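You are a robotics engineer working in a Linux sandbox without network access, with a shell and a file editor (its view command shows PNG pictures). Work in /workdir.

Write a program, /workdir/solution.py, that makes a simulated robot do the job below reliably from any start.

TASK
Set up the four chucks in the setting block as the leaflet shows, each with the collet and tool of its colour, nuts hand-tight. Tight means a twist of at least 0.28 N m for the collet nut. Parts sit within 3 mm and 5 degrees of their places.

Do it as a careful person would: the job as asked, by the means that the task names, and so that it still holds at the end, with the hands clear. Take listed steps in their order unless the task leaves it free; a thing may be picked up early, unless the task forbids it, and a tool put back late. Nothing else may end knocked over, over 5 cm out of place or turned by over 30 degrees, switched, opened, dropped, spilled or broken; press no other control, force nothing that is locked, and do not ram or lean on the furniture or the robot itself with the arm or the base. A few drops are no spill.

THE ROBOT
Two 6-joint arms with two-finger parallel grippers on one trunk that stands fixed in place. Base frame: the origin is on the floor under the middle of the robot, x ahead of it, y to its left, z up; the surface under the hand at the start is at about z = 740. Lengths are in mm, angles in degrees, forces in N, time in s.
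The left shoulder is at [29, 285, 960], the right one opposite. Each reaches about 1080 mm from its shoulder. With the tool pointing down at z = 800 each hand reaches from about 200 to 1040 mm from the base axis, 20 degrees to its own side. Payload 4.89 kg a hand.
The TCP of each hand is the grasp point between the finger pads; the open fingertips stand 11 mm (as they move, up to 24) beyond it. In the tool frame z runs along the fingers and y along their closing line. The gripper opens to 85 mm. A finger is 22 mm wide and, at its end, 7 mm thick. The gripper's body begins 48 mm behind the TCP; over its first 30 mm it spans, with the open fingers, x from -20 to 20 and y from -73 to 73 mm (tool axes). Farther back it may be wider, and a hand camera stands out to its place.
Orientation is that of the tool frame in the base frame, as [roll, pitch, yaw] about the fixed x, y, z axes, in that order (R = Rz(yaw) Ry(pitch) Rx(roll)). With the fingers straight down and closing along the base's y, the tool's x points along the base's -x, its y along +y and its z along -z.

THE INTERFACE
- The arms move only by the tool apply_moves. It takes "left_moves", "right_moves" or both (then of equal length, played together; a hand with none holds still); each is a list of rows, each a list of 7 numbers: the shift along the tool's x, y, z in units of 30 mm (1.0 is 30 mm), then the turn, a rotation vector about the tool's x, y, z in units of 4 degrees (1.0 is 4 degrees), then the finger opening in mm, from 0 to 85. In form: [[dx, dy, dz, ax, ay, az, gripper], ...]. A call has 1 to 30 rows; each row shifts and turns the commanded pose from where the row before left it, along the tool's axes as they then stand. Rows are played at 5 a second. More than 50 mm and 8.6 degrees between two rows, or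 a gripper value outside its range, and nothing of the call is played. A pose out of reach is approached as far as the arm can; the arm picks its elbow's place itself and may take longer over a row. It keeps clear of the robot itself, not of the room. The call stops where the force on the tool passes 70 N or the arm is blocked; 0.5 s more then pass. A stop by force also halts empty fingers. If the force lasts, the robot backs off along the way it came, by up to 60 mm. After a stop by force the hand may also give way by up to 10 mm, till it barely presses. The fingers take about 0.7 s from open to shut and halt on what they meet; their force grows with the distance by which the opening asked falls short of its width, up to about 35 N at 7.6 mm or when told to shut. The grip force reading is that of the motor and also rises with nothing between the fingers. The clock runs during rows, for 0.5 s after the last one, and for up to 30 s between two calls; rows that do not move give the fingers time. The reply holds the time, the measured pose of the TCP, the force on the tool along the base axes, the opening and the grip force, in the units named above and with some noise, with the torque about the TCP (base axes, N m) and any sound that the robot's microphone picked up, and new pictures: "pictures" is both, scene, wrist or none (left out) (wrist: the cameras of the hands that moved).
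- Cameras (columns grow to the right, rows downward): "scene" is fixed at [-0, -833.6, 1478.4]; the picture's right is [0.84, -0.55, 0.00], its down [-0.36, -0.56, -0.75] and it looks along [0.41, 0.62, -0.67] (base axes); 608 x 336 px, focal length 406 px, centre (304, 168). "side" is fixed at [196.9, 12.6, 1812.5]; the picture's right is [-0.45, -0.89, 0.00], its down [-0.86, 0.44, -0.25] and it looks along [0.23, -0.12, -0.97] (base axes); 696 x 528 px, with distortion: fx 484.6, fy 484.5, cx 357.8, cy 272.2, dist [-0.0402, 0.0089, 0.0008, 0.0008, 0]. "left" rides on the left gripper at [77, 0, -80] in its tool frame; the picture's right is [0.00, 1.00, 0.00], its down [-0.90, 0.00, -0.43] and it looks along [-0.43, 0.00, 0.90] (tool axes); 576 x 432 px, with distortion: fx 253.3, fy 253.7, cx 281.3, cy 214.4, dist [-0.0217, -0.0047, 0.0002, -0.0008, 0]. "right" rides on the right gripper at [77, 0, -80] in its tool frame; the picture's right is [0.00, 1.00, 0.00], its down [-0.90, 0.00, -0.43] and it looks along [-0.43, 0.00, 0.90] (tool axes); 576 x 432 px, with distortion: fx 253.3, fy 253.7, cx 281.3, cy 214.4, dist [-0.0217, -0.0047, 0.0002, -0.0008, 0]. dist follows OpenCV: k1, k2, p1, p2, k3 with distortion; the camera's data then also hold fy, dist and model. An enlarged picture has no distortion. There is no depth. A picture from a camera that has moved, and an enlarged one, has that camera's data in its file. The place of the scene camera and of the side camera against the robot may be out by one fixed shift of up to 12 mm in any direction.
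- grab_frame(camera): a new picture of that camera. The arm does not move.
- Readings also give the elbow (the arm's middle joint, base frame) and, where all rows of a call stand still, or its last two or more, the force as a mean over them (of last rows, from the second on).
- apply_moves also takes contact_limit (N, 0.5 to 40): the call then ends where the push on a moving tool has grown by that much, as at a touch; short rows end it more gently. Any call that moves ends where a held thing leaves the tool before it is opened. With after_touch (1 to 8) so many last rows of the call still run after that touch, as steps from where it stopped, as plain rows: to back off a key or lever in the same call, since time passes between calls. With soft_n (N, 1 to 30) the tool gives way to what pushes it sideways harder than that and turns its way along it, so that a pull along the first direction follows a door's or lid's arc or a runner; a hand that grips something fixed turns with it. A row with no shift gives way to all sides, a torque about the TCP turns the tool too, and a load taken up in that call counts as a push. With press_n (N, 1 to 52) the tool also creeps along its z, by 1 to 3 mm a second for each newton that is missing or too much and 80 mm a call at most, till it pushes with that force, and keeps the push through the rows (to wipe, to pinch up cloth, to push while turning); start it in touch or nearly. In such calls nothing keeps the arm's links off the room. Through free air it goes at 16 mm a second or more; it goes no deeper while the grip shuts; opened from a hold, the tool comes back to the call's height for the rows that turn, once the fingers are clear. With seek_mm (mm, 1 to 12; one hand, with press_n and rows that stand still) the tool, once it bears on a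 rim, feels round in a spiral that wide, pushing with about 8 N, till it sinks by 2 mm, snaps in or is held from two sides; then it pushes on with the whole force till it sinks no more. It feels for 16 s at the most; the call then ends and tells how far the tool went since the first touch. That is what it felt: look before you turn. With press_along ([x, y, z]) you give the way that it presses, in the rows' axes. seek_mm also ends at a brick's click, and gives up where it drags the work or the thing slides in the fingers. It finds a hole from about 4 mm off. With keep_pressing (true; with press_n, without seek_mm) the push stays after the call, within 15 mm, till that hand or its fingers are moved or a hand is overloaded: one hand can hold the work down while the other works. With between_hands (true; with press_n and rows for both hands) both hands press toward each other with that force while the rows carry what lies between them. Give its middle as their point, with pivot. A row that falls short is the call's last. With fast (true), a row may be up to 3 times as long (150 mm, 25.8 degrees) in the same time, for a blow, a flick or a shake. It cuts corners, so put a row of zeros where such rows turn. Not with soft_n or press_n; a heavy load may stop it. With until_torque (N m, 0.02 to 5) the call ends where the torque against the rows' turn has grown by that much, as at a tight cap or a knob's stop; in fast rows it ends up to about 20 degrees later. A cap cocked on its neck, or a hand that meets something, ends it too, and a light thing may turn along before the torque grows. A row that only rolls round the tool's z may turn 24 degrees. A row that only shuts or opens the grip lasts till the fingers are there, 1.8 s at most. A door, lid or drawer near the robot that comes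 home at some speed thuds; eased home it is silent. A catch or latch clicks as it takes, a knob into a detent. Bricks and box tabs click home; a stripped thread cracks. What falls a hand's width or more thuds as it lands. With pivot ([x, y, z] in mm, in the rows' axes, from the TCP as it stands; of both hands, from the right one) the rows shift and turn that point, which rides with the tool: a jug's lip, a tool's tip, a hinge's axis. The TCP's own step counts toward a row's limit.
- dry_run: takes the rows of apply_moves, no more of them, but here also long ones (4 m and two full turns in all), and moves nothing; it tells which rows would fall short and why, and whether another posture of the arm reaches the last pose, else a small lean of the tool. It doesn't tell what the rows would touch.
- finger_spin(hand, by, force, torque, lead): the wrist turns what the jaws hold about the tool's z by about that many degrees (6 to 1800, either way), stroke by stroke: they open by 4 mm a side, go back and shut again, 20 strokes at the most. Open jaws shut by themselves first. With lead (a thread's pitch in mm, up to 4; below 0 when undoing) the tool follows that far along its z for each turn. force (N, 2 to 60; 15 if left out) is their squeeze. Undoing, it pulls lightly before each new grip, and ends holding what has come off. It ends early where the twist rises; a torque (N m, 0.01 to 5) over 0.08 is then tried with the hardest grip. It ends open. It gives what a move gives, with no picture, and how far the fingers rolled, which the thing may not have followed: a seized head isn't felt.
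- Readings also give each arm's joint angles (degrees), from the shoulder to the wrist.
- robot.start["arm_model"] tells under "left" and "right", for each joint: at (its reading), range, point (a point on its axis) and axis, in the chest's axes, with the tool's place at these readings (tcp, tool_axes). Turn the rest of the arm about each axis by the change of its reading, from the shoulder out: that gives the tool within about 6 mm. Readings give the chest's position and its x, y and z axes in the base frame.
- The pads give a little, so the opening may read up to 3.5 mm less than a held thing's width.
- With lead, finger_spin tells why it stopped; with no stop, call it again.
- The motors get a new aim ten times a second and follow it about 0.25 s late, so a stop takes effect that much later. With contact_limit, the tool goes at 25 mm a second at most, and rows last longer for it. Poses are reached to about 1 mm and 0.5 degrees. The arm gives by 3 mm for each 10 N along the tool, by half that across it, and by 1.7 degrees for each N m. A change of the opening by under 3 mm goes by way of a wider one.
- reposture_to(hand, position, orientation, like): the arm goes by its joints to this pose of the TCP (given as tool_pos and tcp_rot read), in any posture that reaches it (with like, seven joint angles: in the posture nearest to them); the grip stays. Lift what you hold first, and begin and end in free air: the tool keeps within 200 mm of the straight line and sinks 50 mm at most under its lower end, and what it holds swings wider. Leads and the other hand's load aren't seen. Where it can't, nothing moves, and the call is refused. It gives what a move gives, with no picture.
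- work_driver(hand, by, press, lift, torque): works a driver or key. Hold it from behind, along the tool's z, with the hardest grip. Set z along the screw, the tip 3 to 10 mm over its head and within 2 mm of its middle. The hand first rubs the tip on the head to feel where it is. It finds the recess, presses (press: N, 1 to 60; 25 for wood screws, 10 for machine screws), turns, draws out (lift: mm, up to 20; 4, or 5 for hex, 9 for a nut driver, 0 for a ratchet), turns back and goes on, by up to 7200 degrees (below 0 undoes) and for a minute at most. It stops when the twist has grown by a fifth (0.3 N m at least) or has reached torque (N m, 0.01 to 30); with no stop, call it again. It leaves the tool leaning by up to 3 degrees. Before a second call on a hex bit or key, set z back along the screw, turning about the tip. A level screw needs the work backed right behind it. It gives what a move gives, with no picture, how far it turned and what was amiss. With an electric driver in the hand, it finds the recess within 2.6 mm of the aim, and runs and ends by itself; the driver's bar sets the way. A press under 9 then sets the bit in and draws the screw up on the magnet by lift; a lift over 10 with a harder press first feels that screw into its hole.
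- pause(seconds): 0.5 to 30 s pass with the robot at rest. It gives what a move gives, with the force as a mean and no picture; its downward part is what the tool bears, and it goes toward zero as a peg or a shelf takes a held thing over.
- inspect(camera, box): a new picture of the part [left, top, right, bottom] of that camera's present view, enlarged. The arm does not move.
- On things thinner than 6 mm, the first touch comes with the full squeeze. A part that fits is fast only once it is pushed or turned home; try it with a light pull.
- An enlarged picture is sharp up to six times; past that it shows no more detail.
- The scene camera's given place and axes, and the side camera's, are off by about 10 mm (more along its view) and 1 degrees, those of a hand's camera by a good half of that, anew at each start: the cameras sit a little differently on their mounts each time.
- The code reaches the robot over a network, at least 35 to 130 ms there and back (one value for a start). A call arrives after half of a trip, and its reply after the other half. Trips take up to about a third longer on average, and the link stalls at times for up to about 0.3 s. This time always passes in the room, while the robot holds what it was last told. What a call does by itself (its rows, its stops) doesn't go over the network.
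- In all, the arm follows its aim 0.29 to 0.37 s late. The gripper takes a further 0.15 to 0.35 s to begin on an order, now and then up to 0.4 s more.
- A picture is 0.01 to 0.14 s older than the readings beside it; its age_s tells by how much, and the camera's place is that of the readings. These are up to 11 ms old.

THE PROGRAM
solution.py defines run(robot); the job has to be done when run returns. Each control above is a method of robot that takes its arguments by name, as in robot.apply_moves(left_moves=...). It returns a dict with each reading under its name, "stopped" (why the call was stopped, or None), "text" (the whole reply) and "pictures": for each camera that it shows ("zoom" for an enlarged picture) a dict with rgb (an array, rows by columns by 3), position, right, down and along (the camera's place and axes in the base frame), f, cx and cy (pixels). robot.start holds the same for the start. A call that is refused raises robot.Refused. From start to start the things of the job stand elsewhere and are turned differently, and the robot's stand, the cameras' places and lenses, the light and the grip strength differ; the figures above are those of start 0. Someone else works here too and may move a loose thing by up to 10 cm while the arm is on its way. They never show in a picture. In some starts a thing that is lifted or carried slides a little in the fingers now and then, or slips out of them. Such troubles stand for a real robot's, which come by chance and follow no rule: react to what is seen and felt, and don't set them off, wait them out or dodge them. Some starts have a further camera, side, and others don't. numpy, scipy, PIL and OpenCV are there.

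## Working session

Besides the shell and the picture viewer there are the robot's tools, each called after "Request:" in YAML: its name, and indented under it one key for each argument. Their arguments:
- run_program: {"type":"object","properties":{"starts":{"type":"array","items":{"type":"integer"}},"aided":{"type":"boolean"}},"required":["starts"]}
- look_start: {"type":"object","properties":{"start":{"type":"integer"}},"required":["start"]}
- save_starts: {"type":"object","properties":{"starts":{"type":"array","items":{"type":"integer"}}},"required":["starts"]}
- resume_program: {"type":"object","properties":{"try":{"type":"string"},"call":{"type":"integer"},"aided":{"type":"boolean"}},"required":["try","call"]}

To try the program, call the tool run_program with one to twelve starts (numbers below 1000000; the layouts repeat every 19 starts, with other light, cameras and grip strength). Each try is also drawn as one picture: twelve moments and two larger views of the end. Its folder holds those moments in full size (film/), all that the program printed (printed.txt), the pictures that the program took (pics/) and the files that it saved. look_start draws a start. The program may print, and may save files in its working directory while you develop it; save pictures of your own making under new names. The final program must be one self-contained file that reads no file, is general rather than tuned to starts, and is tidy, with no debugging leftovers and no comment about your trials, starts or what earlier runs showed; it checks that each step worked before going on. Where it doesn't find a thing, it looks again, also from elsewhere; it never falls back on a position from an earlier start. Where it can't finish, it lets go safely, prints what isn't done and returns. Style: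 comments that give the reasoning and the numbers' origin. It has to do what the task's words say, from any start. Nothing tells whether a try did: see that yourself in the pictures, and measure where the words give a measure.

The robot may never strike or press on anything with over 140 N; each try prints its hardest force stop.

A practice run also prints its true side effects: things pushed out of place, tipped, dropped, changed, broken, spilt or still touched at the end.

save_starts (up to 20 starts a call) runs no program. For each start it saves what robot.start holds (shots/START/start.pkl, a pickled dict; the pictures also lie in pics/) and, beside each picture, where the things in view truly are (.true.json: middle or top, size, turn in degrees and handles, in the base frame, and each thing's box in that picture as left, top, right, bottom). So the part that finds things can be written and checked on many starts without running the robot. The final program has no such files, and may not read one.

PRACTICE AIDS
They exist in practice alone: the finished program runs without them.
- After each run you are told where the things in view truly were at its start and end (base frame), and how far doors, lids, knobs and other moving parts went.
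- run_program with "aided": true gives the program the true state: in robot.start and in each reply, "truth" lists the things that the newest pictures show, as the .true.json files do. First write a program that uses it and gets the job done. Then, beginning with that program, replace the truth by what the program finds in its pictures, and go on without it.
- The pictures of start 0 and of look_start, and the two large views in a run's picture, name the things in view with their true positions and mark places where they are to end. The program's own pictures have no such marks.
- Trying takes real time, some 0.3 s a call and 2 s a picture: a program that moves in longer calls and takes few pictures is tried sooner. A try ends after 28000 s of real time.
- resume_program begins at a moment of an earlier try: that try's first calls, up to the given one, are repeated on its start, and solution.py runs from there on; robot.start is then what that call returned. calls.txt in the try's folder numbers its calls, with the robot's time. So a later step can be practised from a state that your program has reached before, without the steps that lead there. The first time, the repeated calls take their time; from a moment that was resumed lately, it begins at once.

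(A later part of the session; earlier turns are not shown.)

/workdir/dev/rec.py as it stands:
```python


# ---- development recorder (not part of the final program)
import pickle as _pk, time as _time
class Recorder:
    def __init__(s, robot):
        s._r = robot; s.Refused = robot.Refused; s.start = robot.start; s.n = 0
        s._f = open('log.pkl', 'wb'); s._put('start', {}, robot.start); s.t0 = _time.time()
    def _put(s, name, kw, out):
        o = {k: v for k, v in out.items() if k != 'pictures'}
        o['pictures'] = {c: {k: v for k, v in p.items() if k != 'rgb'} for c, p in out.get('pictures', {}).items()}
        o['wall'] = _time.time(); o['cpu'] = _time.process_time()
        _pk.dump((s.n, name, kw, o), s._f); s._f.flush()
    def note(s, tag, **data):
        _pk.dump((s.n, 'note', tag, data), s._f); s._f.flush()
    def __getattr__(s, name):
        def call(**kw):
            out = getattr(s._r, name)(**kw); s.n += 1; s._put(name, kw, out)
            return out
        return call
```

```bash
                views.append(arm.close_view(part.surface, 14))
        others = [self.block] + [thing for thing in self.loose + self.fitted if thing is not part]
        pose, share = refine(part.shape, part.pose, [view.behind(others) for view in views],
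                             (6, 4, 3, 2, 1, 1), lift=5, tip=8)
        if share < 0.5:
            self.lookalikes.append(part)
            raise Trouble(f"the {part.shape.name} is not where it seemed to be")
        part.pose = pose
EOF
cat > src/70_plan.py <<'EOF'


# ---------------------------------------------------------------- choosing a grip

# How far above its seat a part may be let go, because its bore guides it the rest of the way.
FREE_FALL = {"chuck": 0, "collet": 12, "nut": 0, "tool": 18}


def grip_on(part, R, opening):
    """The part's pose in a hand with the axes R that gives the pads most of its hold, or None.

    The part's axis lies in the pads' plane, so what is left to choose is how far it passes beside
    the pads' middle and how deep it reaches in. Also returns the length that is gripped.
    """
    shape, (low, high) = part.shape, part.shape.hold
    axis = unit(part.pose.axis @ R * (1, 0, 1)) + (1e-6, 0, 1e-6)
    across, tip = np.cross(Y, axis), fingertip(shape.width)
    aside, deep = (a.ravel() for a in np.meshgrid(np.arange(-14, 14.1, 0.5), np.arange(low - 14, high + 14)))
    foot = Z * (tip - 9) + aside[:, None] * across - deep[:, None] * axis
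    # Where the axis enters and leaves the pad, if it should lie 1.5 mm to either side.
    lines = foot[:, None, ::2] + np.outer((-1.5, 1.5), across[::2])
    ends = np.stack([(edge - lines) / axis[::2] for edge in ((-11, tip - 37), (11, tip))])
    enter, leave = ends.min(axis=0).max(axis=(1, 2)), ends.max(axis=0).min(axis=(1, 2))
    gripped = np.minimum(leave, high) - np.maximum(enter, low)
    # The pads stay 1.2 mm off the bench, and off a chuck's ring, which is wider than its nose.
    lowest = min((hand_points(round(width)) @ R[2]).min() for width in (opening, shape.width))
    fine = (part.pose.p[2] - foot @ R[2] + lowest > TABLE + 1.2) & (gripped > 5)
    if shape.kind == "chuck":
        fine &= enter > low + 11 * abs(axis[0] * axis[2])
    if not fine.any():
        return None
    best = np.where(fine, gripped - 0.15 * abs(aside) - 0.2 * np.maximum(low - enter, 0), -99).argmax()
    return Pose(foot[best], np.array([unit(across), Y, unit(axis)]).T), gripped[best] / (high - low)


def approaches(part):
    """Tool axes whose closing line is square to the part's axis."""
    axis = part.pose.axis
    if abs(axis[2]) > 0.9:
        upright = swing(Z, axis * np.sign(axis[2]))
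        leans = (0, 15, -15, 30, -30, 45, -45) if axis[2] > 0 else (30, -30, 55, -55, 65, -65)
        return [upright @ tool_axes(yaw) @ turn(Y * lean) for yaw in range(0, 360, 15) for lean in leans]
    return [turn(axis * roll) @ tool_axes(bearing(axis) + flip) @ turn(Y * lean) for roll, flip, lean
            in product((0, 12, -12, 25, -25, 40, -40), (0, 180), range(-60, 61, 10))]


def lean_cost(R):
    return (angle(R[:, 2], -Z) / 35) ** 2


def crowding(gap):
    """The cost of passing this near to something; under 1 mm is out of the question."""
    return 12 * np.exp(-gap / 4) if gap > 1 else np.inf


class Plan:
    """A way to take a part: the arm, its pose, the grip, and the pose in which to let go."""

    def __init__(self, arm, take, opening, grip, put):
        self.arm, self.take, self.opening, self.grip, self.put = arm, take, opening, grip, put


class Planner:
    """Finds the cheapest way to bring one part to any of some goal poses."""

    def __init__(self, cell, part, ignored=()):
        self.cell, self.part, self.shape = cell, part, part.shape
        self.others = [thing for thing in cell.loose + cell.fitted if thing is not part and thing not in ignored]

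    def posture_cost(self, arm, pose):
        solved = arm.linkage.solve(pose)
        if not solved or not arm.linkage.solve(pose.at_height(max(pose.p[2] + 90, 960))):
            return np.inf
        joints, points = solved
        # The wrist's joints and the forearm are at most 60 mm in radius.
        links = np.vstack([points[3:5], np.linspace(points[2], points[3], 5)])
        sky = self.cell.terrain.gap(links).min(), links[:, 2].min() - TABLE - 40
        # The arm folds onto itself at an elbow angle of 158 degrees, and its wrist locks near 0 and 180.
        strain = 4 * ramp(joints[2], 145, 160) + 2 * ramp(joints[2], 50, 20) + 6 * ramp(abs(joints[4] - 90), 55, 80)
        return strain + crowding(min(sky) - 60) + abs(joints[0]) / 40 + abs(joints[5]) / 150

    def putting(self, grip, goals):
        """Hand poses for the goals with their costs, each raised as far as the fingers need."""
        points, options = hand_points(round(self.shape.width + 8)), []
        pads = hand_points(round(self.shape.width))
        for goal in goals:
            pose = goal @ grip.inverse()
            if angle(pose.axis, -Z) > 92:
                continue
            below = [part for part in self.cell.fitted if norm((part.pose.p - goal.p)[:2]) < 10]
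            rise = next((rise for rise in range(0, FREE_FALL[self.shape.kind] + 1, 2) if all(
                part.gap(pose.outward(pads) + Z * rise).min() > 1 for part in below)), None)
            if rise is not None and pose.outward(points)[:, 2].min() + rise > TABLE:
                pose = pose.shifted(Z * rise)
                gap = self.cell.clearance(pose.outward(points), [p for p in self.others if p not in below])
                options.append((crowding(gap) + lean_cost(pose.R) + rise / 10, pose))
        return sorted((option for option in options if option[0] < np.inf), key=lambda option: option[0])

    def best_put(self, arm, options, yaw):
        best = (np.inf, None)
        for cost, pose in options:
            # The other hand's camera sees a slide in the grip best when it looks along the closing line.
            sight = heading(arm.side * 55)
            cost += (1 - abs(pose.R[:, 1] @ sight)) + 3 * max(pose.axis @ sight, 0)
            cost += abs(wrap(lean_and_yaw(pose.R)[1] - yaw)) / 180
            if cost < best[0]:
                best = min(best, (cost + self.posture_cost(arm, pose), pose), key=lambda item: item[0])
        return best

    def takings(self):
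        """Hand poses on the part as (cost, pose, opening, grip), cheapest first."""
        options = []
        for R, spare in product(approaches(self.part), (14, 7)):
            opening = round(self.shape.width + spare)
            found = grip_on(self.part, R, opening)
            if found:
                grip, gripped = found
                pose = Pose(self.part.pose.p - R @ grip.p, R)
                points = pose.outward(hand_points(opening))
                if self.part.gap(points).min() > 0.5:
                    cost = crowding(self.cell.clearance(points, self.others)) + lean_cost(R)
                    options.append((cost + 2 * (1 - gripped) + (spare < 10), pose, opening, grip))
        return sorted((option for option in options if option[0] < np.inf), key=lambda option: option[0])

    def plan(self, goals):
        plans, puts = [], {}
        for cost, take, opening, grip in self.takings():
            bound = sorted(total for total, _ in plans)[5] if len(plans) > 5 else np.inf
            least = min(lean_cost(goal.R @ grip.R.T) for goal in goals[:2] + goals[-2:])
            for arm in self.cell.arms:
                if cost + least >= bound:
                    break
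                total = cost + self.posture_cost(arm, take)
                if total + least < bound:
                    key = (arm, *(grip.p / 3).round(), *grip.axis.round(1))
                    if key not in puts:
                        puts[key] = self.best_put(arm, self.putting(grip, goals), lean_and_yaw(take.R)[1])
                    if puts[key][1]:
                        plans.append((total + puts[key][0], Plan(arm, take, opening, grip, puts[key][1])))
        for _, plan in sorted(plans, key=lambda item: item[0]):
            objection = plan.arm.objection(self.cell.path(plan.arm, plan.take, bow=60))
            if not objection or "other arm" in objection:       # the other arm can make way
                return plan
        return None
EOF
cat > src/80_job.py <<'EOF'


# ---------------------------------------------------------------- the job

class Job(Cell):
    """The leaflet's steps: chucks, collets, nuts, tools, and then the nuts made tight."""

    TRIES = 8
    NUT_TRAVEL = 5.4        # from resting on the thread to tight: 3.6 turns of 1.5 mm
    THREAD_PITCH = 1.5

    def __init__(self, robot):
        super().__init__(robot)
        self.tight = [False] * len(COLOURS)

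    def seat(self, k, shape):
        return Pose(self.block.socket(k) + Z * shape.seat)

    def seat_goals(self, k, shape):
        return [Pose(self.seat(k, shape).p, turn(Z * yaw)) for yaw in range(0, 360, 15)]

    def mouth(self, k):
        """The height of what stands highest in a socket."""
        return max([Block.TOP + Block.KEY] + [part.surface[:, 2].max() for part in self.stacks[k]])

    # ------------------------------------------------------------ taking a part

    def take(self, part, plan):
        arm, shape = plan.arm, part.shape
        self.rise(arm)
        self.travel(arm, plan.take.at_height(max(self.safe_heights(arm, [plan.take])[0], plan.take.p[2] + 40)))
        # It may have been moved meanwhile, so the last word is with a look from just above.
        others = [self.block] + [thing for thing in self.loose + self.fitted if thing is not part]
        view = arm.close_view(part.surface, 12).behind(others)
        pose, share = refine(shape, part.pose, [view], (4, 3, 2, 1, 1), lift=0.3, tip=0.3)
        if share < 0.5:
            raise Trouble(f"the {shape.name} is no longer where it was")
        take = pose @ part.pose.inverse() @ plan.take
        part.pose = pose
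        arm.grip = plan.opening
        arm.play(steps(arm.aim, [take.at_height(arm.aim.p[2])] * 4))
        arm.feel_to(take.p[2] + 2, limit=5)
        if arm.pose.p[2] > take.p[2] + 5:
            raise Trouble(f"something is in the way of the {shape.name}")
        arm.settle(take.at_height(arm.pose.p[2]), within=0.8)
        arm.feel_to(take.p[2], limit=4, mm=1.5)
        stopped = arm.set_grip(0)
        if stopped or not -3.5 < arm.opening - shape.width < 2.5:
            arm.let_go(plan.opening)
            raise Trouble(f"the fingers did not close on the {shape.name}")
        # The pads centre the part between them and leave it otherwise as it stood.
        seen = arm.pose.inverse() @ pose
        grip = Pose(seen.p * (1, 0, 1), swing(plan.grip.axis, seen.axis * (1, 0, 1)) @ plan.grip.R)
        arm.held = Part(shape, grip)
        self.loose.remove(part)
        if arm.play(steps(arm.aim, [arm.aim.shifted(Z * 24)], mm=8)):
            arm.let_go(plan.opening)
            raise Trouble(f"the {shape.name} is caught")

    def free_spot(self, near):
        """A roomy place on the bench, not far from the given one."""
        spots = self.block.pose.outward(level_grid((-230, -420), (-80, 421), 15, 6 + TABLE - Block.TOP))
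        spots = spots.reshape(-1, 3)
        room = np.min([self.terrain.gap(spots)] + [norm((spots[:, None] - part.surface[::3])[..., :2]).min(axis=1)
                                                   for part in self.loose], axis=0)
        return spots[np.argmax(np.minimum(room, 85) - norm(spots - near) / 12)]

    def bench_goals(self, shape, spot):
        """Ways to leave a part on the bench, best first. Only squat parts are safe to stand up."""
        tilts = [(0,)] * (shape.length < 40) + [(shape.lying[0], -shape.lying[0])]
        return [[shape.resting(spot, tilt, yaw, TABLE + 1) for yaw in range(0, 360, 30) for tilt in pair]
                for pair in tilts]

    def put_down(self, arm):
        """Leave what the hand holds on a free spot of the bench."""
        shape, planner = arm.held.shape, Planner(self, arm.load)
        for near in (self.block.pose.outward(X * -160), arm.pose.p):
            for goals in self.bench_goals(shape, self.free_spot(near)):
                _, pose = planner.best_put(arm, planner.putting(arm.held.pose, goals), 0)
                if pose:
                    self.travel(arm, pose.shifted(Z * 25))
                    arm.feel_to(pose.p[2] - 3, limit=3, mm=3)
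                    arm.let_go(arm.opening + 10)
                    return
        raise Trouble(f"there is no room to put the {shape.name} down")

    def make_room(self, part):
        """Where a part cannot go to its socket in one grip, lay it better, or move a neighbour."""
        neighbours = sorted(self.loose, key=lambda other: norm(other.mark - part.mark))[:4]
        for mover in neighbours:
            for goals in self.bench_goals(mover.shape, self.free_spot(self.block.pose.outward(X * -160))):
                plan = Planner(self, mover).plan(goals)
                if plan:
                    self.take(mover, plan)
                    self.put_down(plan.arm)
                    return
        raise Trouble(f"the {part.shape.name} lies out of the fingers' reach")

    # ------------------------------------------------------------ fitting a part

    def watch(self, arm, points, margin):
        """Near views of the points from the working hand and from the other one standing by."""
        views, observer = [arm.close_view(points, margin)], self.other(arm)
        if self.stand_by(observer):
            hand = Boxes(arm.pose, hand_boxes(arm.opening) + [[-1], [1]])
            views.append(observer.close_view(points, margin).behind([hand]))
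        return views

    def sight(self, arm, k):
        """Measure how the part now lies in the fingers, and where its socket is in the same views."""
        load, shape = arm.load, arm.held.shape
        socket = self.block.socket(k)
        views = self.watch(arm, np.vstack([load.surface, socket + 24 * heading(np.arange(0, 360, 45))]), 10)
        hand, middle = arm.pose, load.pose.outward(Z * np.mean(shape.hold))

        def slid(x):
            return load.pose.turned(turn(hand.R[:, :2] @ x[3:]), middle).shifted(hand.R @ x[:3])

        # A part can slide and swivel in the pads' plane, but hardly out of it.
        best = (None, 0)
        for swivel, slide in product((0, 12, -12, 28, -28), (0, 8)):
            fit = fit_edges(shape.outline, slid, (6, 0.7, 6, 1, 15), views, (6, 4, 3, 2, 1, 1),
                            np.array([0.0, 0, slide, 0, swivel]))
            best = max(best, fit, key=lambda fit: fit[1])
            if best[1] > 0.7:
                break
        if best[1] < 0.35:
            raise Trouble(f"the {shape.name} cannot be made out in the fingers")
        arm.held.pose = hand.inverse() @ best[0]
        views = [view.behind([arm.load] + self.stacks[k][1:]) for view in views]
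        if self.stacks[k]:
            base = self.stacks[k][0]
            outline, views = base.shape.outline, [view.behind([self.block]) for view in views]
        else:
            base, outline = self.block, Block.outline
        pose, share = fit_edges(outline, base.pose.shifted, (0.7, 0.7, 0.7), views, (2, 1.5, 1))
        return (pose.p - base.pose.p) * (share > 0.35)

    def insert(self, arm, k, put):
        """Carry the held part over its socket, line it up by sight, lower it by feel and let go."""
        shape = arm.held.shape
        seat = self.seat(k, shape).p

        def hand_for(z):
            """The hand's pose with the part upright over the seat and its foot at this height."""
            R = swing(put.R @ arm.held.pose.axis, Z) @ put.R
            return Pose(np.r_[seat[:2], z] - R @ arm.held.pose.p, R)

        hover = self.mouth(k) + 18
        self.travel(arm, hand_for(hover))
        for _ in range(3):
            seat = self.seat(k, shape).p + self.sight(arm, k)
            if angle(arm.load.pose.axis, Z) < 3 and norm((arm.load.pose.p - seat)[:2]) < 4:
                break
            planner = Planner(self, arm.load)
            options = planner.putting(arm.held.pose, self.seat_goals(k, shape))
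            put = planner.best_put(arm, options, lean_and_yaw(put.R)[1])[1]
            if not put:
                raise Trouble(f"the {shape.name} has slid too far in the fingers")
            self.travel(arm, hand_for(hover))

        # Where the narrow fit begins, and how near its seat the part must get, both over the seat.
        entry, enough = {"chuck": (9, 8), "collet": (14, 13), "nut": (5, 1.5), "tool": (34, 22)}[shape.kind]
        if not arm.feel_to(hand_for(seat[2] + entry + 2.5).p[2], limit=4):
            for push in (4, 6, 8):
                arm.settle(hand_for(max(arm.load.pose.p[2], seat[2] + entry + 2)))
                # The first few mm go in a move of their own, in which the arm strays least.
                if not arm.feel_to(hand_for(seat[2] + entry - 4).p[2], limit=push, mm=2):
                    arm.feel_to(hand_for(seat[2] - 1.5).p[2], limit=push, mm=3)
                if arm.load.pose.p[2] < seat[2] + enough:
                    break
                arm.move(arm.aim.shifted(Z * 3))
        if arm.load.pose.p[2] > seat[2] + enough and shape.kind == "tool":
            arm.play([arm.aim] * 2, press_n=5, seek_mm=4)
        if arm.load.pose.p[2] > seat[2] + enough + 4 * (shape is NUT):       # a cocked nut rights itself
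            arm.move(hand_for(hover), mm=15)
            raise Trouble(f"the {shape.name} does not go in")
        arm.let_go(arm.opening + 9)

    def height_over_seat(self, arm, k, shape, expected=(0, 6)):
        """How high a part stands over its seat, by sight; None if it is not there or askew."""
        seat = self.seat(k, shape)
        views = self.watch(arm, [self.block.socket(k) + Z * 20, seat.outward(Z * shape.length)], 28)
        views = [view.behind([self.block] + [part for part in self.fitted if part.shape is not shape
                                             or part not in self.stacks[k]]) for view in views]
        pose, share = max((refine(shape, seat.shifted(Z * z), views, (4, 3, 2, 1, 1), shift=0.8, lift=4, tip=1.5)
                           for z in expected), key=lambda fit: fit[1])
        if share < 0.45 or angle(pose.axis, Z) > 5:
            return None
        return pose.p[2] - seat.p[2]

    # ------------------------------------------------------------ turning chucks and nuts

    def straddle(self, k, tip, width, arm=None):
        """Put an open, upright hand around what stands in a socket, its fingertips at that height."""
        def pose(yaw):
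            return Pose(np.r_[self.block.socket(k)[:2], tip + fingertip(width)], tool_axes(yaw))

        arms = sorted(self.arms, key=lambda a: (a is not arm, norm(pose(0).p - a.linkage.points[0])))
        arm = next((a for a in arms if a.linkage.solve(pose(0)) and a.linkage.solve(pose(0).at_height(980))), None)
        if not arm:
            raise OutOfReach(f"neither hand can stand upright over socket T{k + 1}")
        lean, yaw = lean_and_yaw(arm.aim.R)
        if norm((arm.aim.p - pose(0).p)[:2]) > 3 or norm(lean) > 2 or abs(yaw) > 125:
            for each in self.arms:
                self.rise(each)
            self.stand_by(self.other(arm))
            arm.grip = round(width + 10)
            self.travel(arm, pose(90).at_height(max(self.mouth(k), tip + 28) + 35))
        else:
            arm.play(arm.rolled(90 - yaw, 22))
        arm.feel_to(pose(90).p[2], limit=5)
        if arm.pose.p[2] > pose(90).p[2] + 4:
            raise Trouble(f"something is in the way at socket T{k + 1}")
        arm.settle(pose(90).at_height(arm.pose.p[2]))
        return arm

    def drop_over_keys(self, arm, k):
        """Turn a chuck that rests on the drive keys, pressing lightly, until its slots take them."""
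        top = self.seat(k, CHUCKS[k]).p[2] + Block.KEY + CHUCKS[k].length
        arm = self.straddle(k, top - 19, CHUCKS[k].width, arm)
        arm.set_grip(0)
        start, way = arm.pose, -1
        # 10 N bends the arm by 3 mm, which pushes the slots in as they pass at 15 degrees a second.
        arm.play([arm.aim] * 2, press_n=10)
        for _ in range(10):
            # Between yaw 100 and -100 the camera stays on the near side, away from the leaflet.
            left = 100 - way * lean_and_yaw(arm.aim.R)[1]
            bumped = arm.play([arm.aim] * 2 + arm.rolled(way * min(left, 48), 3), press_n=10, until_torque=0.22)
            if arm.pose.p[2] < start.p[2] - 4:
                break
            if bumped or left < 50:
                way = -way
            if norm((arm.pose.p - start.p)[:2]) > 0.4:
                arm.settle(Pose(start.p, tool_axes(lean_and_yaw(arm.aim.R)[1])))
        arm.let_go(CHUCKS[k].width + 10)
        return arm

    def stroke(self, arm, degrees, step, torque, sink=0.0):
        """Grip the nut, turn it clockwise, let go and come back; returns whether the torque came."""
        start = arm.pose
        arm.set_grip(0)
        if abs(arm.opening - NUT.width) > 3.5:
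            arm.let_go(NUT.width + 10)
            raise Trouble("the fingers did not close on the nut")
        stopped = arm.play(arm.rolled(-degrees, step, sink), until_torque=torque)
        arm.let_go(NUT.width + 10)
        back = arm.rolled(90 - lean_and_yaw(arm.aim.R)[1], 22)
        arm.play(back + steps(back[-1], [Pose(start.p, tool_axes(90))]))
        return "torque" in (stopped or "")

    def start_nut(self, arm, k):
        """Run a nut on by two turns: fast on its thread, while the collet still takes the tool."""
        arm = self.straddle(k, self.seat(k, NUT).p[2] + 7, NUT.width, arm)
        for _ in range(4):
            if self.stroke(arm, 180, 20, 0.25, sink=0.75 * self.THREAD_PITCH):
                break
        return arm

    def tighten(self, k):
        # With the fingertips 11 mm down the nut, the longest tool ends 4 mm short of the palm.
        arm = self.straddle(k, self.seat(k, NUT).p[2] - self.NUT_TRAVEL + NUT.length - 11, NUT.width)
        if not any(self.stroke(arm, 180, 20, 0.2, sink=self.THREAD_PITCH / 2) for _ in range(10)):
            raise Trouble(f"the nut of T{k + 1} does not come home")
        # Aim well over the 0.28 N m asked. A weak grip slips at about 0.45, and then less has to do.
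        if not any(self.stroke(arm, 45, 3, torque) for torque in (0.44, 0.38, 0.32)):
            raise Trouble(f"the fingers slip on the nut of T{k + 1}")
        height = self.height_over_seat(arm, k, NUT, (-self.NUT_TRAVEL,))
        self.rise(arm)
        if height is None or abs(height + self.NUT_TRAVEL) > 2.5:
            raise Trouble(f"the nut of T{k + 1} is tight but not down")
        self.tight[k] = True

    # ------------------------------------------------------------ the order of work

    def finish(self, arm, k, shape):
        """Turn home what was set into a socket and check it by sight; returns whether it is right."""
        height = self.height_over_seat(arm, k, shape)
        if shape.kind == "chuck" and height is not None and 2.7 < height < 9:
            arm = self.drop_over_keys(arm, k)
            height = self.height_over_seat(arm, k, shape)
        if shape is NUT and height is not None and height > -1.5:
            arm = self.start_nut(arm, k)
            height = self.height_over_seat(arm, k, shape, (-3, 0))
        right = height is not None and (-7 < height < -1.2 if shape is NUT else abs(height) < 2.7)
        if right:
            self.stacks[k].append(Part(shape, self.seat(k, shape).shifted(Z * height * (shape is NUT))))
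        arm.move(arm.aim.shifted(Z * 35), mm=12)
        self.rise(arm)
        return right

    def bring(self, k, shape):
        """One try at fitting a part; returns whether it is in place."""
        choice = [part for part in self.loose if part.shape is shape]
        if not choice:
            self.lookalikes = []
            raise Trouble(f"the {shape.name} is nowhere to be seen")
        part = min(choice, key=lambda part: norm(part.mark - self.block.socket(k)) - 300 * part.pose.axis[2])
        if part.pose.axis[2] < 0.99 or part.pose.p[2] > TABLE + 5:
            self.examine(part)
        plan = Planner(self, part).plan(self.seat_goals(k, shape))
        if not plan:
            self.make_room(part)
            return False
        self.stand_by(self.other(plan.arm))
        self.take(part, plan)
        self.insert(plan.arm, k, plan.put)
        return self.finish(plan.arm, k, shape)

    def free_hands(self):
        """Set down what a hand still holds, by feel if no good place is found, and lift it clear."""
        for arm in self.arms:
            with suppress(Trouble):
                if arm.held:
                    self.put_down(arm)
            with suppress(Trouble):
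                if arm.held:
                    arm.feel_to(TABLE, limit=4)
            if arm.grip == 0:
                arm.let_go(arm.opening + 10)
            self.rise(arm)

    def fit(self, k, shape):
        for attempt in range(self.TRIES):
            try:
                if attempt:
                    self.free_hands()
                    self.survey()
                if self.bring(k, shape):
                    return
            except Trouble as trouble:
                print(f"T{k + 1}: {trouble}")

    def awkwardness(self, shape):
        """Standing parts go first: they fall over easily and are in the way of lying ones."""
        return min([-round(part.pose.axis[2]) for part in self.loose if part.shape is shape], default=2)

    def work(self):
        for attempt in range(3):
            with suppress(*[Trouble] * (attempt < 2)):
                self.get_bearings()
                break
        for step, shapes in enumerate((CHUCKS, COLLETS, [NUT] * 4, TOOLS)):
            for k in sorted(range(4), key=lambda k: self.awkwardness(shapes[k])):
                if len(self.stacks[k]) == step:
                    self.fit(k, shapes[k])
        for k, _ in product(range(4), range(3)):
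            try:
                if len(self.stacks[k]) == 4 and not self.tight[k]:
                    self.tighten(k)
            except Trouble as trouble:
                print(trouble)
                self.free_hands()

    def report(self):
        for k, (colour, stack) in enumerate(zip(COLOURS, self.stacks)):
            undone = ["chuck", "collet", "nut", "tool", "tightening"][len(stack) + self.tight[k]:]
            print(f"T{k + 1} ({colour}):", "not done: " + ", ".join(undone) if undone else "done")


def run(robot):
    job = Job(robot)
    try:
        job.work()
    except (Trouble, robot.Refused) as trouble:
        print("Giving up:", trouble)
    with suppress(Trouble, robot.Refused):
        job.free_hands()
        for arm in job.arms:
            job.park(arm)
    job.report()
EOF
python3 - <<'EOF'
s=open('/workdir/src/10_base.py').read()
s=s.replace("from copy import copy","from contextlib import suppress\nfrom copy import copy")
s=s.replace('''retries."""
''','''retries."""


class OutOfReach(Trouble):
    """The arm cannot get there; nothing has moved."""
''')
open('/workdir/src/10_base.py','w').write(s)
s=open('/workdir/src/40_block.py').read()
s=s.replace("(3, 2.5, 2, 1.5, 1, 1, 0.7, 0.7), x)","(3, 2.5, 2, 1.5, 1, 1, 0.7, 0.7), x)[1]")
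open('/workdir/src/40_block.py','w').write(s)
EOF
cat > dev/trace.py <<'EOF'

# ---- development tracing (not part of the final program)
import os, traceback
cv2.setNumThreads(1)
np.set_printoptions(precision=1, suppress=True, linewidth=200)
_out = open('out.txt', 'w'); _R = [None]; _J = [None]; _depth = [0]
def _fmt(x):
    if isinstance(x, Pose):
        if x.axis[2] < -0.02 : l, y = lean_and_yaw(x.R); return '%s l%.0f@%.0f y%.0f' % (x.p, norm(l), bearing(-x.axis), y)
        return '%s t%.1f@%.0f' % (x.p, angle(x.axis, Z), bearing(x.axis))
    if isinstance(x, Part): return '<%s %s>' % (x.shape.name, _fmt(x.pose))
    if isinstance(x, (Shape, Arm)): return x.name
    if isinstance(x, Plan): return 'Plan(%s take %s o%d put %s)' % (x.arm.name, _fmt(x.take), x.opening, _fmt(x.put))
    if isinstance(x, (list, tuple)): return '[%d]' % len(x) if len(x) > 3 else '(' + ', '.join(map(_fmt, x)) + ')'
    if isinstance(x, (float, np.floating)): return '%.2f' % x
    if isinstance(x, (Cell, Planner, View, Boxes)) or callable(x): return ''
    return str(x)[:70]
def _say(*a):
    r = _R[0]; t = max([a_.reply['t'] for a_ in _J[0].arms]) if _J[0] else 0
    print('%4d %4.0f %s' % (r.n, t, ' ' * _depth[0]), *a, file=_out, flush=True)
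def _wrap(owner, name, after=None, before=True):
    f = getattr(owner, name) if owner else globals()[name]
    def g(*a, **k):
        head = name + ' ' + ' '.join(_fmt(x) for x in list(a) + list(k.values()))
        if before: _say(head)
        _depth[0] += 1; c = _time.process_time()
        try: r = f(*a, **k)
        except Exception as e:
            _say('!!', name, repr(e)); raise
        finally: _depth[0] -= 1
        c = _time.process_time() - c
        extra = after(r, *a, **k) if after else ''
        if r is not None or extra or not before: _say('=' + name if before else head, '->', _fmt(r), extra or '', 'cpu%.0f' % c if c > 2 else '')
        return r
    if owner: setattr(owner, name, g)
    else: globals()[name] = g
def _state(job):
    P = lambda p: (p.shape.name, p.pose.p, p.pose.R)
    if job.block: _R[0].note('state', block=(job.block.pose.p, job.block.pose.R), arms={a.name: (a.mount.p, a.mount.R, a.bias, a.wood) for a in job.arms},
               loose=[P(p) for p in job.loose], stacks=[[P(p) for p in s] for s in job.stacks])
def _stock(r, job, views):
    _R[0].note('stock', views=[v.n for v in views]); _state(job)
    return '%d: ' % len(job.loose) + ' '.join(_fmt(p) for p in job.loose if p.pose.axis[2] < .99 or abs(p.pose.p[2] - 741.5) > 3.5)
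def _fit(r, outline, place, spread, views, *a):
    owner = getattr(outline, '__self__', None)
    _R[0].note('fit', shape=getattr(owner, 'name', 'block'), views=[v.n for v in views], p=r[0].p, R=r[0].R, share=r[1]); return getattr(owner, 'name', 'block')
_vi = View.__init__
def _view_init(s, *a): _vi(s, *a); s.n = _R[0].n
View.__init__ = _view_init
_ji = Job.__init__
def _job_init(s, *a): _ji(s, *a); _J[0] = s
Job.__init__ = _job_init
_fe = fit_edges; _quiet = [0]
def fit_edges(*a):
    r = _fe(*a)
    if not _quiet[0]: _say('fit', _fit(r, *a), _fmt(r))
    return r
_se = search
def search(*a):
    _quiet[0] = 1
    try: return _se(*a)
    finally: _quiet[0] = 0
for _n in 'find_block survey examine park take put_down make_room insert straddle drop_over_keys start_nut tighten finish bring'.split(): _wrap(Job, _n)
_wrap(Job, 'take_stock', _stock, False); _wrap(Planner, 'plan', None, False)
_wrap(Job, 'sight', lambda r, j, a, k: _fmt(a.load), False); _wrap(Job, 'height_over_seat', None, False); _wrap(Job, 'stroke', None, False)
_wrap(Arm, 'feel_to', lambda r, a, *x, **k: _fmt(a.load.pose if a.held else a.pose), False)
_wrap(None, 'calibrate', lambda r, b, v: _fmt(b.pose) + str([((MOUNT.inverse() @ a.mount).p, a.bias) for a in _J[0].arms]), False)
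_ob = Arm.objection
def _objection(a, p):
    r = _ob(a, p)
    if r: _say('objection', a.name, _fmt(p[-1]), r[:200].replace('\n', ' '))
    return r
Arm.objection = _objection
_run = run
def run(robot):
    _R[0] = Recorder(robot)
    try: _run(_R[0])
    except Exception:
        _say(traceback.format_exc()); raise
    finally: _say('END cpu %.0f wall %.0f' % (_time.process_time(), _time.time() - _R[0].t0))
EOF
./build.sh dev/trace.py; cat > dev/t_plan.py <<'EOF'
import sys;sys.path.insert(0,'dev')
from logs import *
from lib import *
import time
Arm.objection=lambda a,p:''
for s in map(int,sys.argv[1:]):
  r=calibrated(f'runs/006_start{s}');j=Job(r.robot);j.arms=[r.arms['right'],r.arms['left']];j.block=r.block
  t=time.time();j.take_stock(r.sv);print('start',s,len(j.loose),'%.0fs'%(time.time()-t))
  for shapes in (CHUCKS,COLLETS,[NUT]*4,TOOLS):
    o=[]
    for k in sorted(range(4),key=lambda k:j.awkwardness(shapes[k])):
        sh=shapes[k];part=min([p for p in j.loose if p.shape is sh],key=lambda p:norm(p.mark-j.block.socket(k)));t=time.time()
        P=Planner(j,part);p=P.plan(j.seat_goals(k,sh))
        f=lambda x:'%.0f/%.0f'%(angle(x.axis,-Z),lean_and_yaw(x.R)[1])
        o.append('%s%s %s %.1fs'%(sh.name,'(L)'*int(part.pose.axis[2]<.9),'NONE' if not p else '%s %s>%s g%.0f'%(p.arm.name[0],f(p.take),f(p.put),j.clearance(p.take.outward(hand_points(p.opening)),P.others)),time.time()-t))
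        j.loose.remove(part);j.stacks[k].append(Part(sh,j.seat(k,sh).shifted(-3*Z*(sh is NUT))))
    print('  ',' | '.join(o),flush=True)
EOF
export OMP_NUM_THREADS=1; python3 dev/t_plan.py 2 0 > /tmp/a & python3 dev/t_plan.py 17 3; wait; cat /tmp/a
```

```text
start 17 16 18s
   red chuck l 0/-15>0/-15 g30 1.2s | yellow chuck l 0/0>0/-15 g30 1.3s | blue chuck r 15/30>15/45 g30 2.1s | green chuck(L) l 32/99>45/-60 g22 1.4s
   red collet l 0/-15>0/-15 g30 1.7s | yellow collet r 15/-45>15/30 g28 2.5s | green collet l 15/-45>15/-45 g14 1.9s | blue collet r 0/-15>0/30 g15 1.9s
   nut l 0/-30>0/-15 g22 1.4s | nut l 15/-30>15/-45 g30 2.0s | nut r 0/-75>0/45 g15 1.0s | nut(L) NONE 0.9s
   red tool r 30/30>30/45 g5 2.8s | yellow tool r 15/0>15/45 g8 2.4s | green tool l 15/-60>15/-45 g11 2.6s | blue tool r 0/-0>0/30 g43 1.3s
start 3 16 17s
   red chuck r 0/15>0/15 g28 1.1s | green chuck r 0/60>0/0 g28 1.5s | yellow chuck(L) l 32/-118>45/-60 g15 2.0s | blue chuck(L) r 25/-8>83/-45 g14 3.1s
   red collet l 0/-60>0/-45 g27 1.4s | yellow collet r 0/-75>0/30 g15 1.5s | green collet r 30/-15>30/0 g13 1.7s | blue collet r 0/-30>0/30 g25 1.4s
   nut r 15/-0>15/15 g24 1.7s | nut r 15/15>15/15 g14 1.3s | nut r 15/15>15/0 g30 1.5s | nut r 0/75>0/-135 g29 1.6s
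   red tool r 0/-75>0/30 g17 1.2s | yellow tool r 0/-45>0/30 g18 2.1s | green tool r 0/-30>0/45 g15 1.8s | blue tool l 15/-75>15/-45 g40 2.5s
start 2 16 20s
   red chuck l 15/0>15/-15 g43 1.7s | yellow chuck r 0/45>0/30 g30 1.7s | green chuck(L) NONE 0.7s | blue chuck(L) r 32/2>43/0 g10 2.9s
   red collet r 15/0>15/30 g30 2.1s | yellow collet r 0/30>0/30 g24 1.6s | green collet r 30/30>30/30 g20 1.7s | blue collet r 0/-15>0/30 g27 1.3s
   nut l 0/-45>0/-30 g16 1.3s | nut r 0/30>0/30 g30 1.7s | nut r 15/-30>15/45 g11 1.3s | nut l 15/0>15/-30 g21 1.2s
   red tool r 0/-75>0/45 g17 1.1s | yellow tool r 0/-15>0/45 g17 1.5s | green tool r 0/0>0/45 g19 1.2s | blue tool r 0/15>0/30 g21 1.2s
start 0 16 19s
   red chuck l 0/-15>0/-30 g30 1.3s | yellow chuck r 0/30>0/15 g30 1.4s | green chuck(L) r 44/-26>35/0 g13 2.7s | blue chuck(L) r 24/30>75/-15 g18 2.5s
   red collet r 0/-30>0/15 g17 1.3s | yellow collet r 0/-45>0/30 g15 1.3s | blue collet r 15/-0>15/0 g30 1.9s | green collet(L) l 50/176>37/-60 g138 3.1s
   nut r 15/-0>15/15 g16 0.6s | nut r 0/-30>0/15 g21 1.2s | nut r 15/-15>15/30 g17 1.2s | nut r 15/30>15/30 g19 1.0s
   red tool r 0/-60>0/30 g14 1.0s | yellow tool r 0/-30>0/45 g14 1.7s | green tool r 0/-15>0/-105 g15 1.7s | blue tool r 0/0>0/30 g24 1.3s
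```

```bash
cd /workdir && ls && wc -l src/*.py && cat build.sh && cat src/10_base.py src/20_view.py src/25_colour.py
```

```text
base0.py
build.sh
cal0.py
cal006.pkl
cal1.py
cal_s0.npy
dev
lib.py
mosaic.py
pics
prof0.py
runs
shots
solution.py
src
start0
t1.py
tools_truth.py
v
  103 src/10_base.py
  147 src/20_view.py
   41 src/25_colour.py
  109 src/30_fit.py
  120 src/35_shapes.py
   96 src/40_block.py
  121 src/42_search.py
  101 src/44_terrain.py
  225 src/50_arm.py
  203 src/60_cell.py
  144 src/70_plan.py
  371 src/80_job.py
 1781 total
#!/bin/bash
# usage: build.sh [experiment.py]  -> lib.py (the program) and solution.py
cd /workdir; cat src/*.py > lib.py
if [ -n "$1" ]; then cat lib.py dev/rec.py "$@" > solution.py; else cp lib.py solution.py; fi
python3 -c "import ast;ast.parse(open('solution.py').read())"
from contextlib import suppress
from copy import copy
from functools import cache, cached_property
from itertools import product

import cv2
import numpy as np
from scipy import ndimage
from scipy.optimize import least_squares
from scipy.spatial.transform import Rotation

TABLE = 740.0                       # height of the bench, from the task
X, Y, Z = np.eye(3)
DOWN = np.diag([-1.0, 1.0, -1.0])   # tool axes with the fingers straight down
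COLOURS = ("red", "yellow", "green", "blue")    # T1 to T4 on the leaflet


class Trouble(Exception):
    """A step did not work as meant; the caller looks again and retries."""


class OutOfReach(Trouble):
    """The arm cannot get there; nothing has moved."""


# ---------------------------------------------------------------- geometry

def norm(v):
    return np.linalg.norm(v, axis=-1)


def unit(v):
    v = np.asarray(v, float)
    return v / np.maximum(norm(v), 1e-9)[..., None]


def turn(vector):
    """Rotation matrix of a rotation vector given in degrees."""
    return Rotation.from_rotvec(vector, degrees=True).as_matrix()


def turn_vector(matrix):
    return Rotation.from_matrix(matrix).as_rotvec(degrees=True)


def angle(a, b):
    return float(np.degrees(np.arctan2(norm(np.cross(a, b)), np.dot(a, b))))


def swing(a, b):
    """The smallest rotation that takes direction a to direction b."""
    across = np.cross(a, b)
    return turn((unit(across) if norm(across) > 1e-9 else X) * angle(a, b))


def heading(degrees):
    a = np.radians(degrees)
    return np.stack([np.cos(a), np.sin(a), 0 * a], axis=-1)


def bearing(v):
    return float(np.degrees(np.arctan2(v[1], v[0])))


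def wrap(degrees, period=360.0):
    return (degrees + period / 2) % period - period / 2


def ramp(value, zero, one):
    """A soft threshold: 0 at `zero`, 1 at `one`."""
    return np.clip((value - zero) / (one - zero), 0, 1)


class Pose:
    """A frame: its origin p, and its axes as the columns of R."""

    def __init__(self, p=(0, 0, 0), R=np.eye(3)):
        self.p, self.R = np.array(p, float), np.array(R, float)

    def __matmul__(self, other):
        return Pose(self.p + self.R @ other.p, self.R @ other.R)

    @property
    def axis(self):
        return self.R[:, 2]

    def inverse(self):
        return Pose(-self.p @ self.R, self.R.T)

    def outward(self, points):
        return np.asarray(points, float) @ self.R.T + self.p

    def inward(self, points):
        return (np.asarray(points, float) - self.p) @ self.R

    def shifted(self, by):
        return Pose(self.p + by, self.R)

    def at_height(self, z):
        return Pose([self.p[0], self.p[1], z], self.R)

    def turned(self, matrix, about):
        return Pose(about + matrix @ (self.p - about), matrix @ self.R)


# ---------------------------------------------------------------- the gripper's shape

def fingertip(opening):
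    """How far the fingertips stand beyond the TCP.

    They swing on 57.5 mm links, which gives the stated 11 mm when open and 24 mm when shut.
    """
    return np.sqrt(57.5 ** 2 - (opening / 2 - 5.5) ** 2) - 33.0


def hand_boxes(opening):
    """The hand as boxes (low corner, high corner) in the tool frame, measured in pictures of it."""
    y, tip = opening / 2, fingertip(opening)
    finger = [((-11, y, tip - 38), (11, y + 7.5, tip)),                 # pad
              ((-9, y + 7.5, tip - 42), (9, y + 15, tip - 5)),          # its back
              ((-20, y, -60), (20, y + 16, tip - 40)),                  # inner link
              ((-14, y + 16, -85), (14, max(y + 34, 60), tip - 43))]    # outer link
    mirrored = [((a[0], -b[1], a[2]), (b[0], -a[1], b[2])) for a, b in finger]
    body = [((-20, -68, -100), (20, 68, -55)),
            ((-42, -48, -230), (42, 48, -62)),
            ((40, -26, -130), (108, 26, -62))]                          # the camera and its bracket
    return np.array(finger + mirrored + body, float)


@cache
def hand_points(opening):
    """Points on the hand's surface, denser on the fingers."""
    points = []
    for low, high in hand_boxes(opening):
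        counts = np.ceil((high - low) / (7.5 if high[2] > 0 else 16)).astype(int)
        grid = np.indices(counts + 1).reshape(3, -1).T / counts
        points.append(low + (high - low) * grid[(grid % 1 == 0).any(axis=1)])
    return np.vstack(points)


class Boxes:
    """A solid made of boxes that share one frame."""

    def __init__(self, pose, boxes):
        self.pose, self.boxes = pose, np.array(boxes, float)

    def gap(self, points):
        p = self.pose.inward(points)[..., None, :]
        return norm(np.maximum(np.maximum(self.boxes[:, 0] - p, p - self.boxes[:, 1]), 0)).min(axis=-1)

    def hides(self, eye, points):
        eye = self.pose.inward(eye)
        sight = (self.pose.inward(points) - eye)[:, None] + 1e-9
        a, b = (self.boxes[:, 0] - eye) / sight, (self.boxes[:, 1] - eye) / sight
        enter, leave = np.minimum(a, b).max(axis=2), np.maximum(a, b).min(axis=2)
        return ((enter < leave) & (enter < 1) & (leave > 0)).any(axis=1)


# ---------------------------------------------------------------- pictures

MOUNT = Pose([77, 0, -80], turn(Y * -25.4) @ turn(Z * 90))      # a hand camera, as stated


class View:
    """A hand camera's picture, free of distortion, with the pose it was taken from."""

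    def __init__(self, picture, arm):
        self.arm, self.opening, self.screens = arm, arm.opening, []
        self.f, self.middle = picture["f"], np.array([picture["cx"], picture["cy"]])
        rgb = np.ascontiguousarray(picture["rgb"], np.uint8)
        if "dist" in picture:
            ideal = np.array([[self.f, 0, self.middle[0]], [0, self.f, self.middle[1]], [0, 0, 1]])
            lens = ideal.copy()
            lens[1, 1] = picture["fy"]
            rgb = cv2.undistort(rgb, lens, np.array(picture["dist"], float), None, ideal)
        self.size = np.array(rgb.shape[1::-1])
        self.rgb = cv2.GaussianBlur(rgb.astype(np.float32), (0, 0), 0.7)
        # The picture's axes are finer than the tool's angles. Its place can be 1 mm off the
        # tool's reading, and it is that reading which the arm is steered by.
        axes = np.array([picture[k] for k in ("right", "down", "along")], float).T
        self.reading = Pose(arm.read("tool_pos"), Rotation.from_matrix(axes).as_matrix() @ MOUNT.R.T)

    @property
    def hand(self):
        return self.reading.shifted(self.arm.bias)

    @property
    def eye(self):
        return self.hand @ self.arm.mount

    @cached_property
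    def looks(self):
        return materials(self)

    def project(self, points):
        q = self.eye.inward(points)
        return q[..., :2] / np.maximum(q[..., 2:], 1) * self.f + self.middle

    def on_level(self, pixels, z):
        """Where the rays through these pixels meet the height z."""
        eye = self.eye
        flat = (np.asarray(pixels, float) - self.middle) / self.f
        ray = flat @ eye.R[:, :2].T + eye.axis
        return eye.p + ray * (z - eye.p[2]) / np.minimum(ray[..., 2:], -1e-3)

    def frames(self, pixels, margin=3):
        return ((pixels > margin) & (pixels < self.size - 1 - margin)).all(axis=-1)

    def sees(self, points):
        """Whether the points are in the picture, behind neither the fingers nor a screen."""
        seen = self.frames(self.project(points))
        for screen in [Boxes(self.hand, hand_boxes(self.opening)[:-2] + [[-0.8], [0.8]])] + self.screens:
            seen &= ~screen.hides(self.eye.p, points)
        return seen

    def behind(self, screens):
        """The same view, knowing of further things that stand in the way."""
        view = copy(self)
        view.screens = self.screens + screens
        return view

    def open_mask(self, margin=3.0):
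        """1 where the picture shows the room and 0 where it shows the hand."""
        mask = np.pad(np.ones(self.size[::-1] - 4, np.float32), 2)
        corners = np.indices((2, 2, 2)).reshape(3, -1).T
        for low, high in hand_boxes(self.opening)[:-2]:
            box = np.where(corners, high + margin, low - margin)
            fill_hull(mask, self.project(self.hand.outward(box)), 0)
        return mask


def tones(rgb):
    """In logarithms, exposure and colour cast only add constants; the 10 tames dark grain."""
    return np.log(rgb + 10)


def fill_hull(image, pixels, value):
    hull = cv2.convexHull(np.round(np.clip(pixels, -4000, 4000) * 8).astype(np.int32))
    cv2.fillConvexPoly(image, hull, value, shift=3)


def sample(image, pixels, border=cv2.BORDER_REPLICATE):
    """The image's values on a two-dimensional array of pixel positions."""
    return cv2.remap(image, pixels.astype(np.float32), None, cv2.INTER_LINEAR, borderMode=border)


def level_grid(low, high, step, z):
    x, y = np.meshgrid(np.arange(low[0], high[0], step), np.arange(low[1], high[1], step),
                       indexing="ij")
    return np.dstack([x, y, np.full(x.shape, z, float)])


# ---------------------------------------------------------------- telling materials apart

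MATERIALS = COLOURS + ("dark", "steel")
DARK, STEEL, WOOD, IN_SIGHT = 4, 5, 6, 7


def hues(tone):
    return tone[..., ::2] - tone[..., 1:2]


def wood_hue(views, points):
    """The commonest hue at these points of the bench: the wood, as this camera shows it."""
    found = np.vstack([hues(tones(sample(view.rgb, view.project(points)[None])[0]))[view.sees(points)]
                       for view in views])
    hue = np.median(found, axis=0)
    for _ in range(5):
        hue = np.average(found, axis=0, weights=np.exp(-(norm(found - hue) / 0.12) ** 2))
    return hue


def materials(view):
    """How much each pixel looks like each material, from 0 to 1, and last whether it shows the room.

    Against the wood, grey lies at hue (-0.19, 0.32) and the four paints beyond the limits below.
    Steel mirrors its surroundings, so it may well look like wood.
    """
    tone = tones(view.rgb)
    u, v = np.moveaxis(hues(tone) - view.arm.wood.astype(np.float32), 2, 0)
    woody = (np.hypot(u, v) < 0.08) & (view.rgb[..., 0] > 50)
    shade = float(np.median(tone[woody, 0]) if woody.mean() > 0.03 else np.log(150)) - tone[..., 0]
    red = ramp(u, 0.15, 0.4) * ramp(abs(v - 0.12), 0.45, 0.3)
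    yellow = ramp(v, -0.22, -0.45) * ramp(abs(u), 0.3, 0.15)
    green = ramp(-u - 0.6 * v, 0.12, 0.35) * ramp(u, -0.15, -0.3) * ramp(v, 0.4, 0.25)
    blue = ramp(v - u / 2, 0.46, 0.6) * ramp(u, -0.1, -0.2)
    bare = 1 - np.maximum.reduce([red, yellow, green, blue])
    wood = ramp(abs(v + 0.07), 0.3, 0.2) * ramp(u, 0.25, 0.15) * ramp(shade, 0.8, 0.5) * bare
    dark = ramp(shade + np.clip(v, 0, 0.3), 0.25, 0.5) * (1 - wood) * bare
    steel = bare - wood / 2
    return np.dstack([red, yellow, green, blue, dark, steel, wood, view.open_mask()]).astype(np.float32)
```

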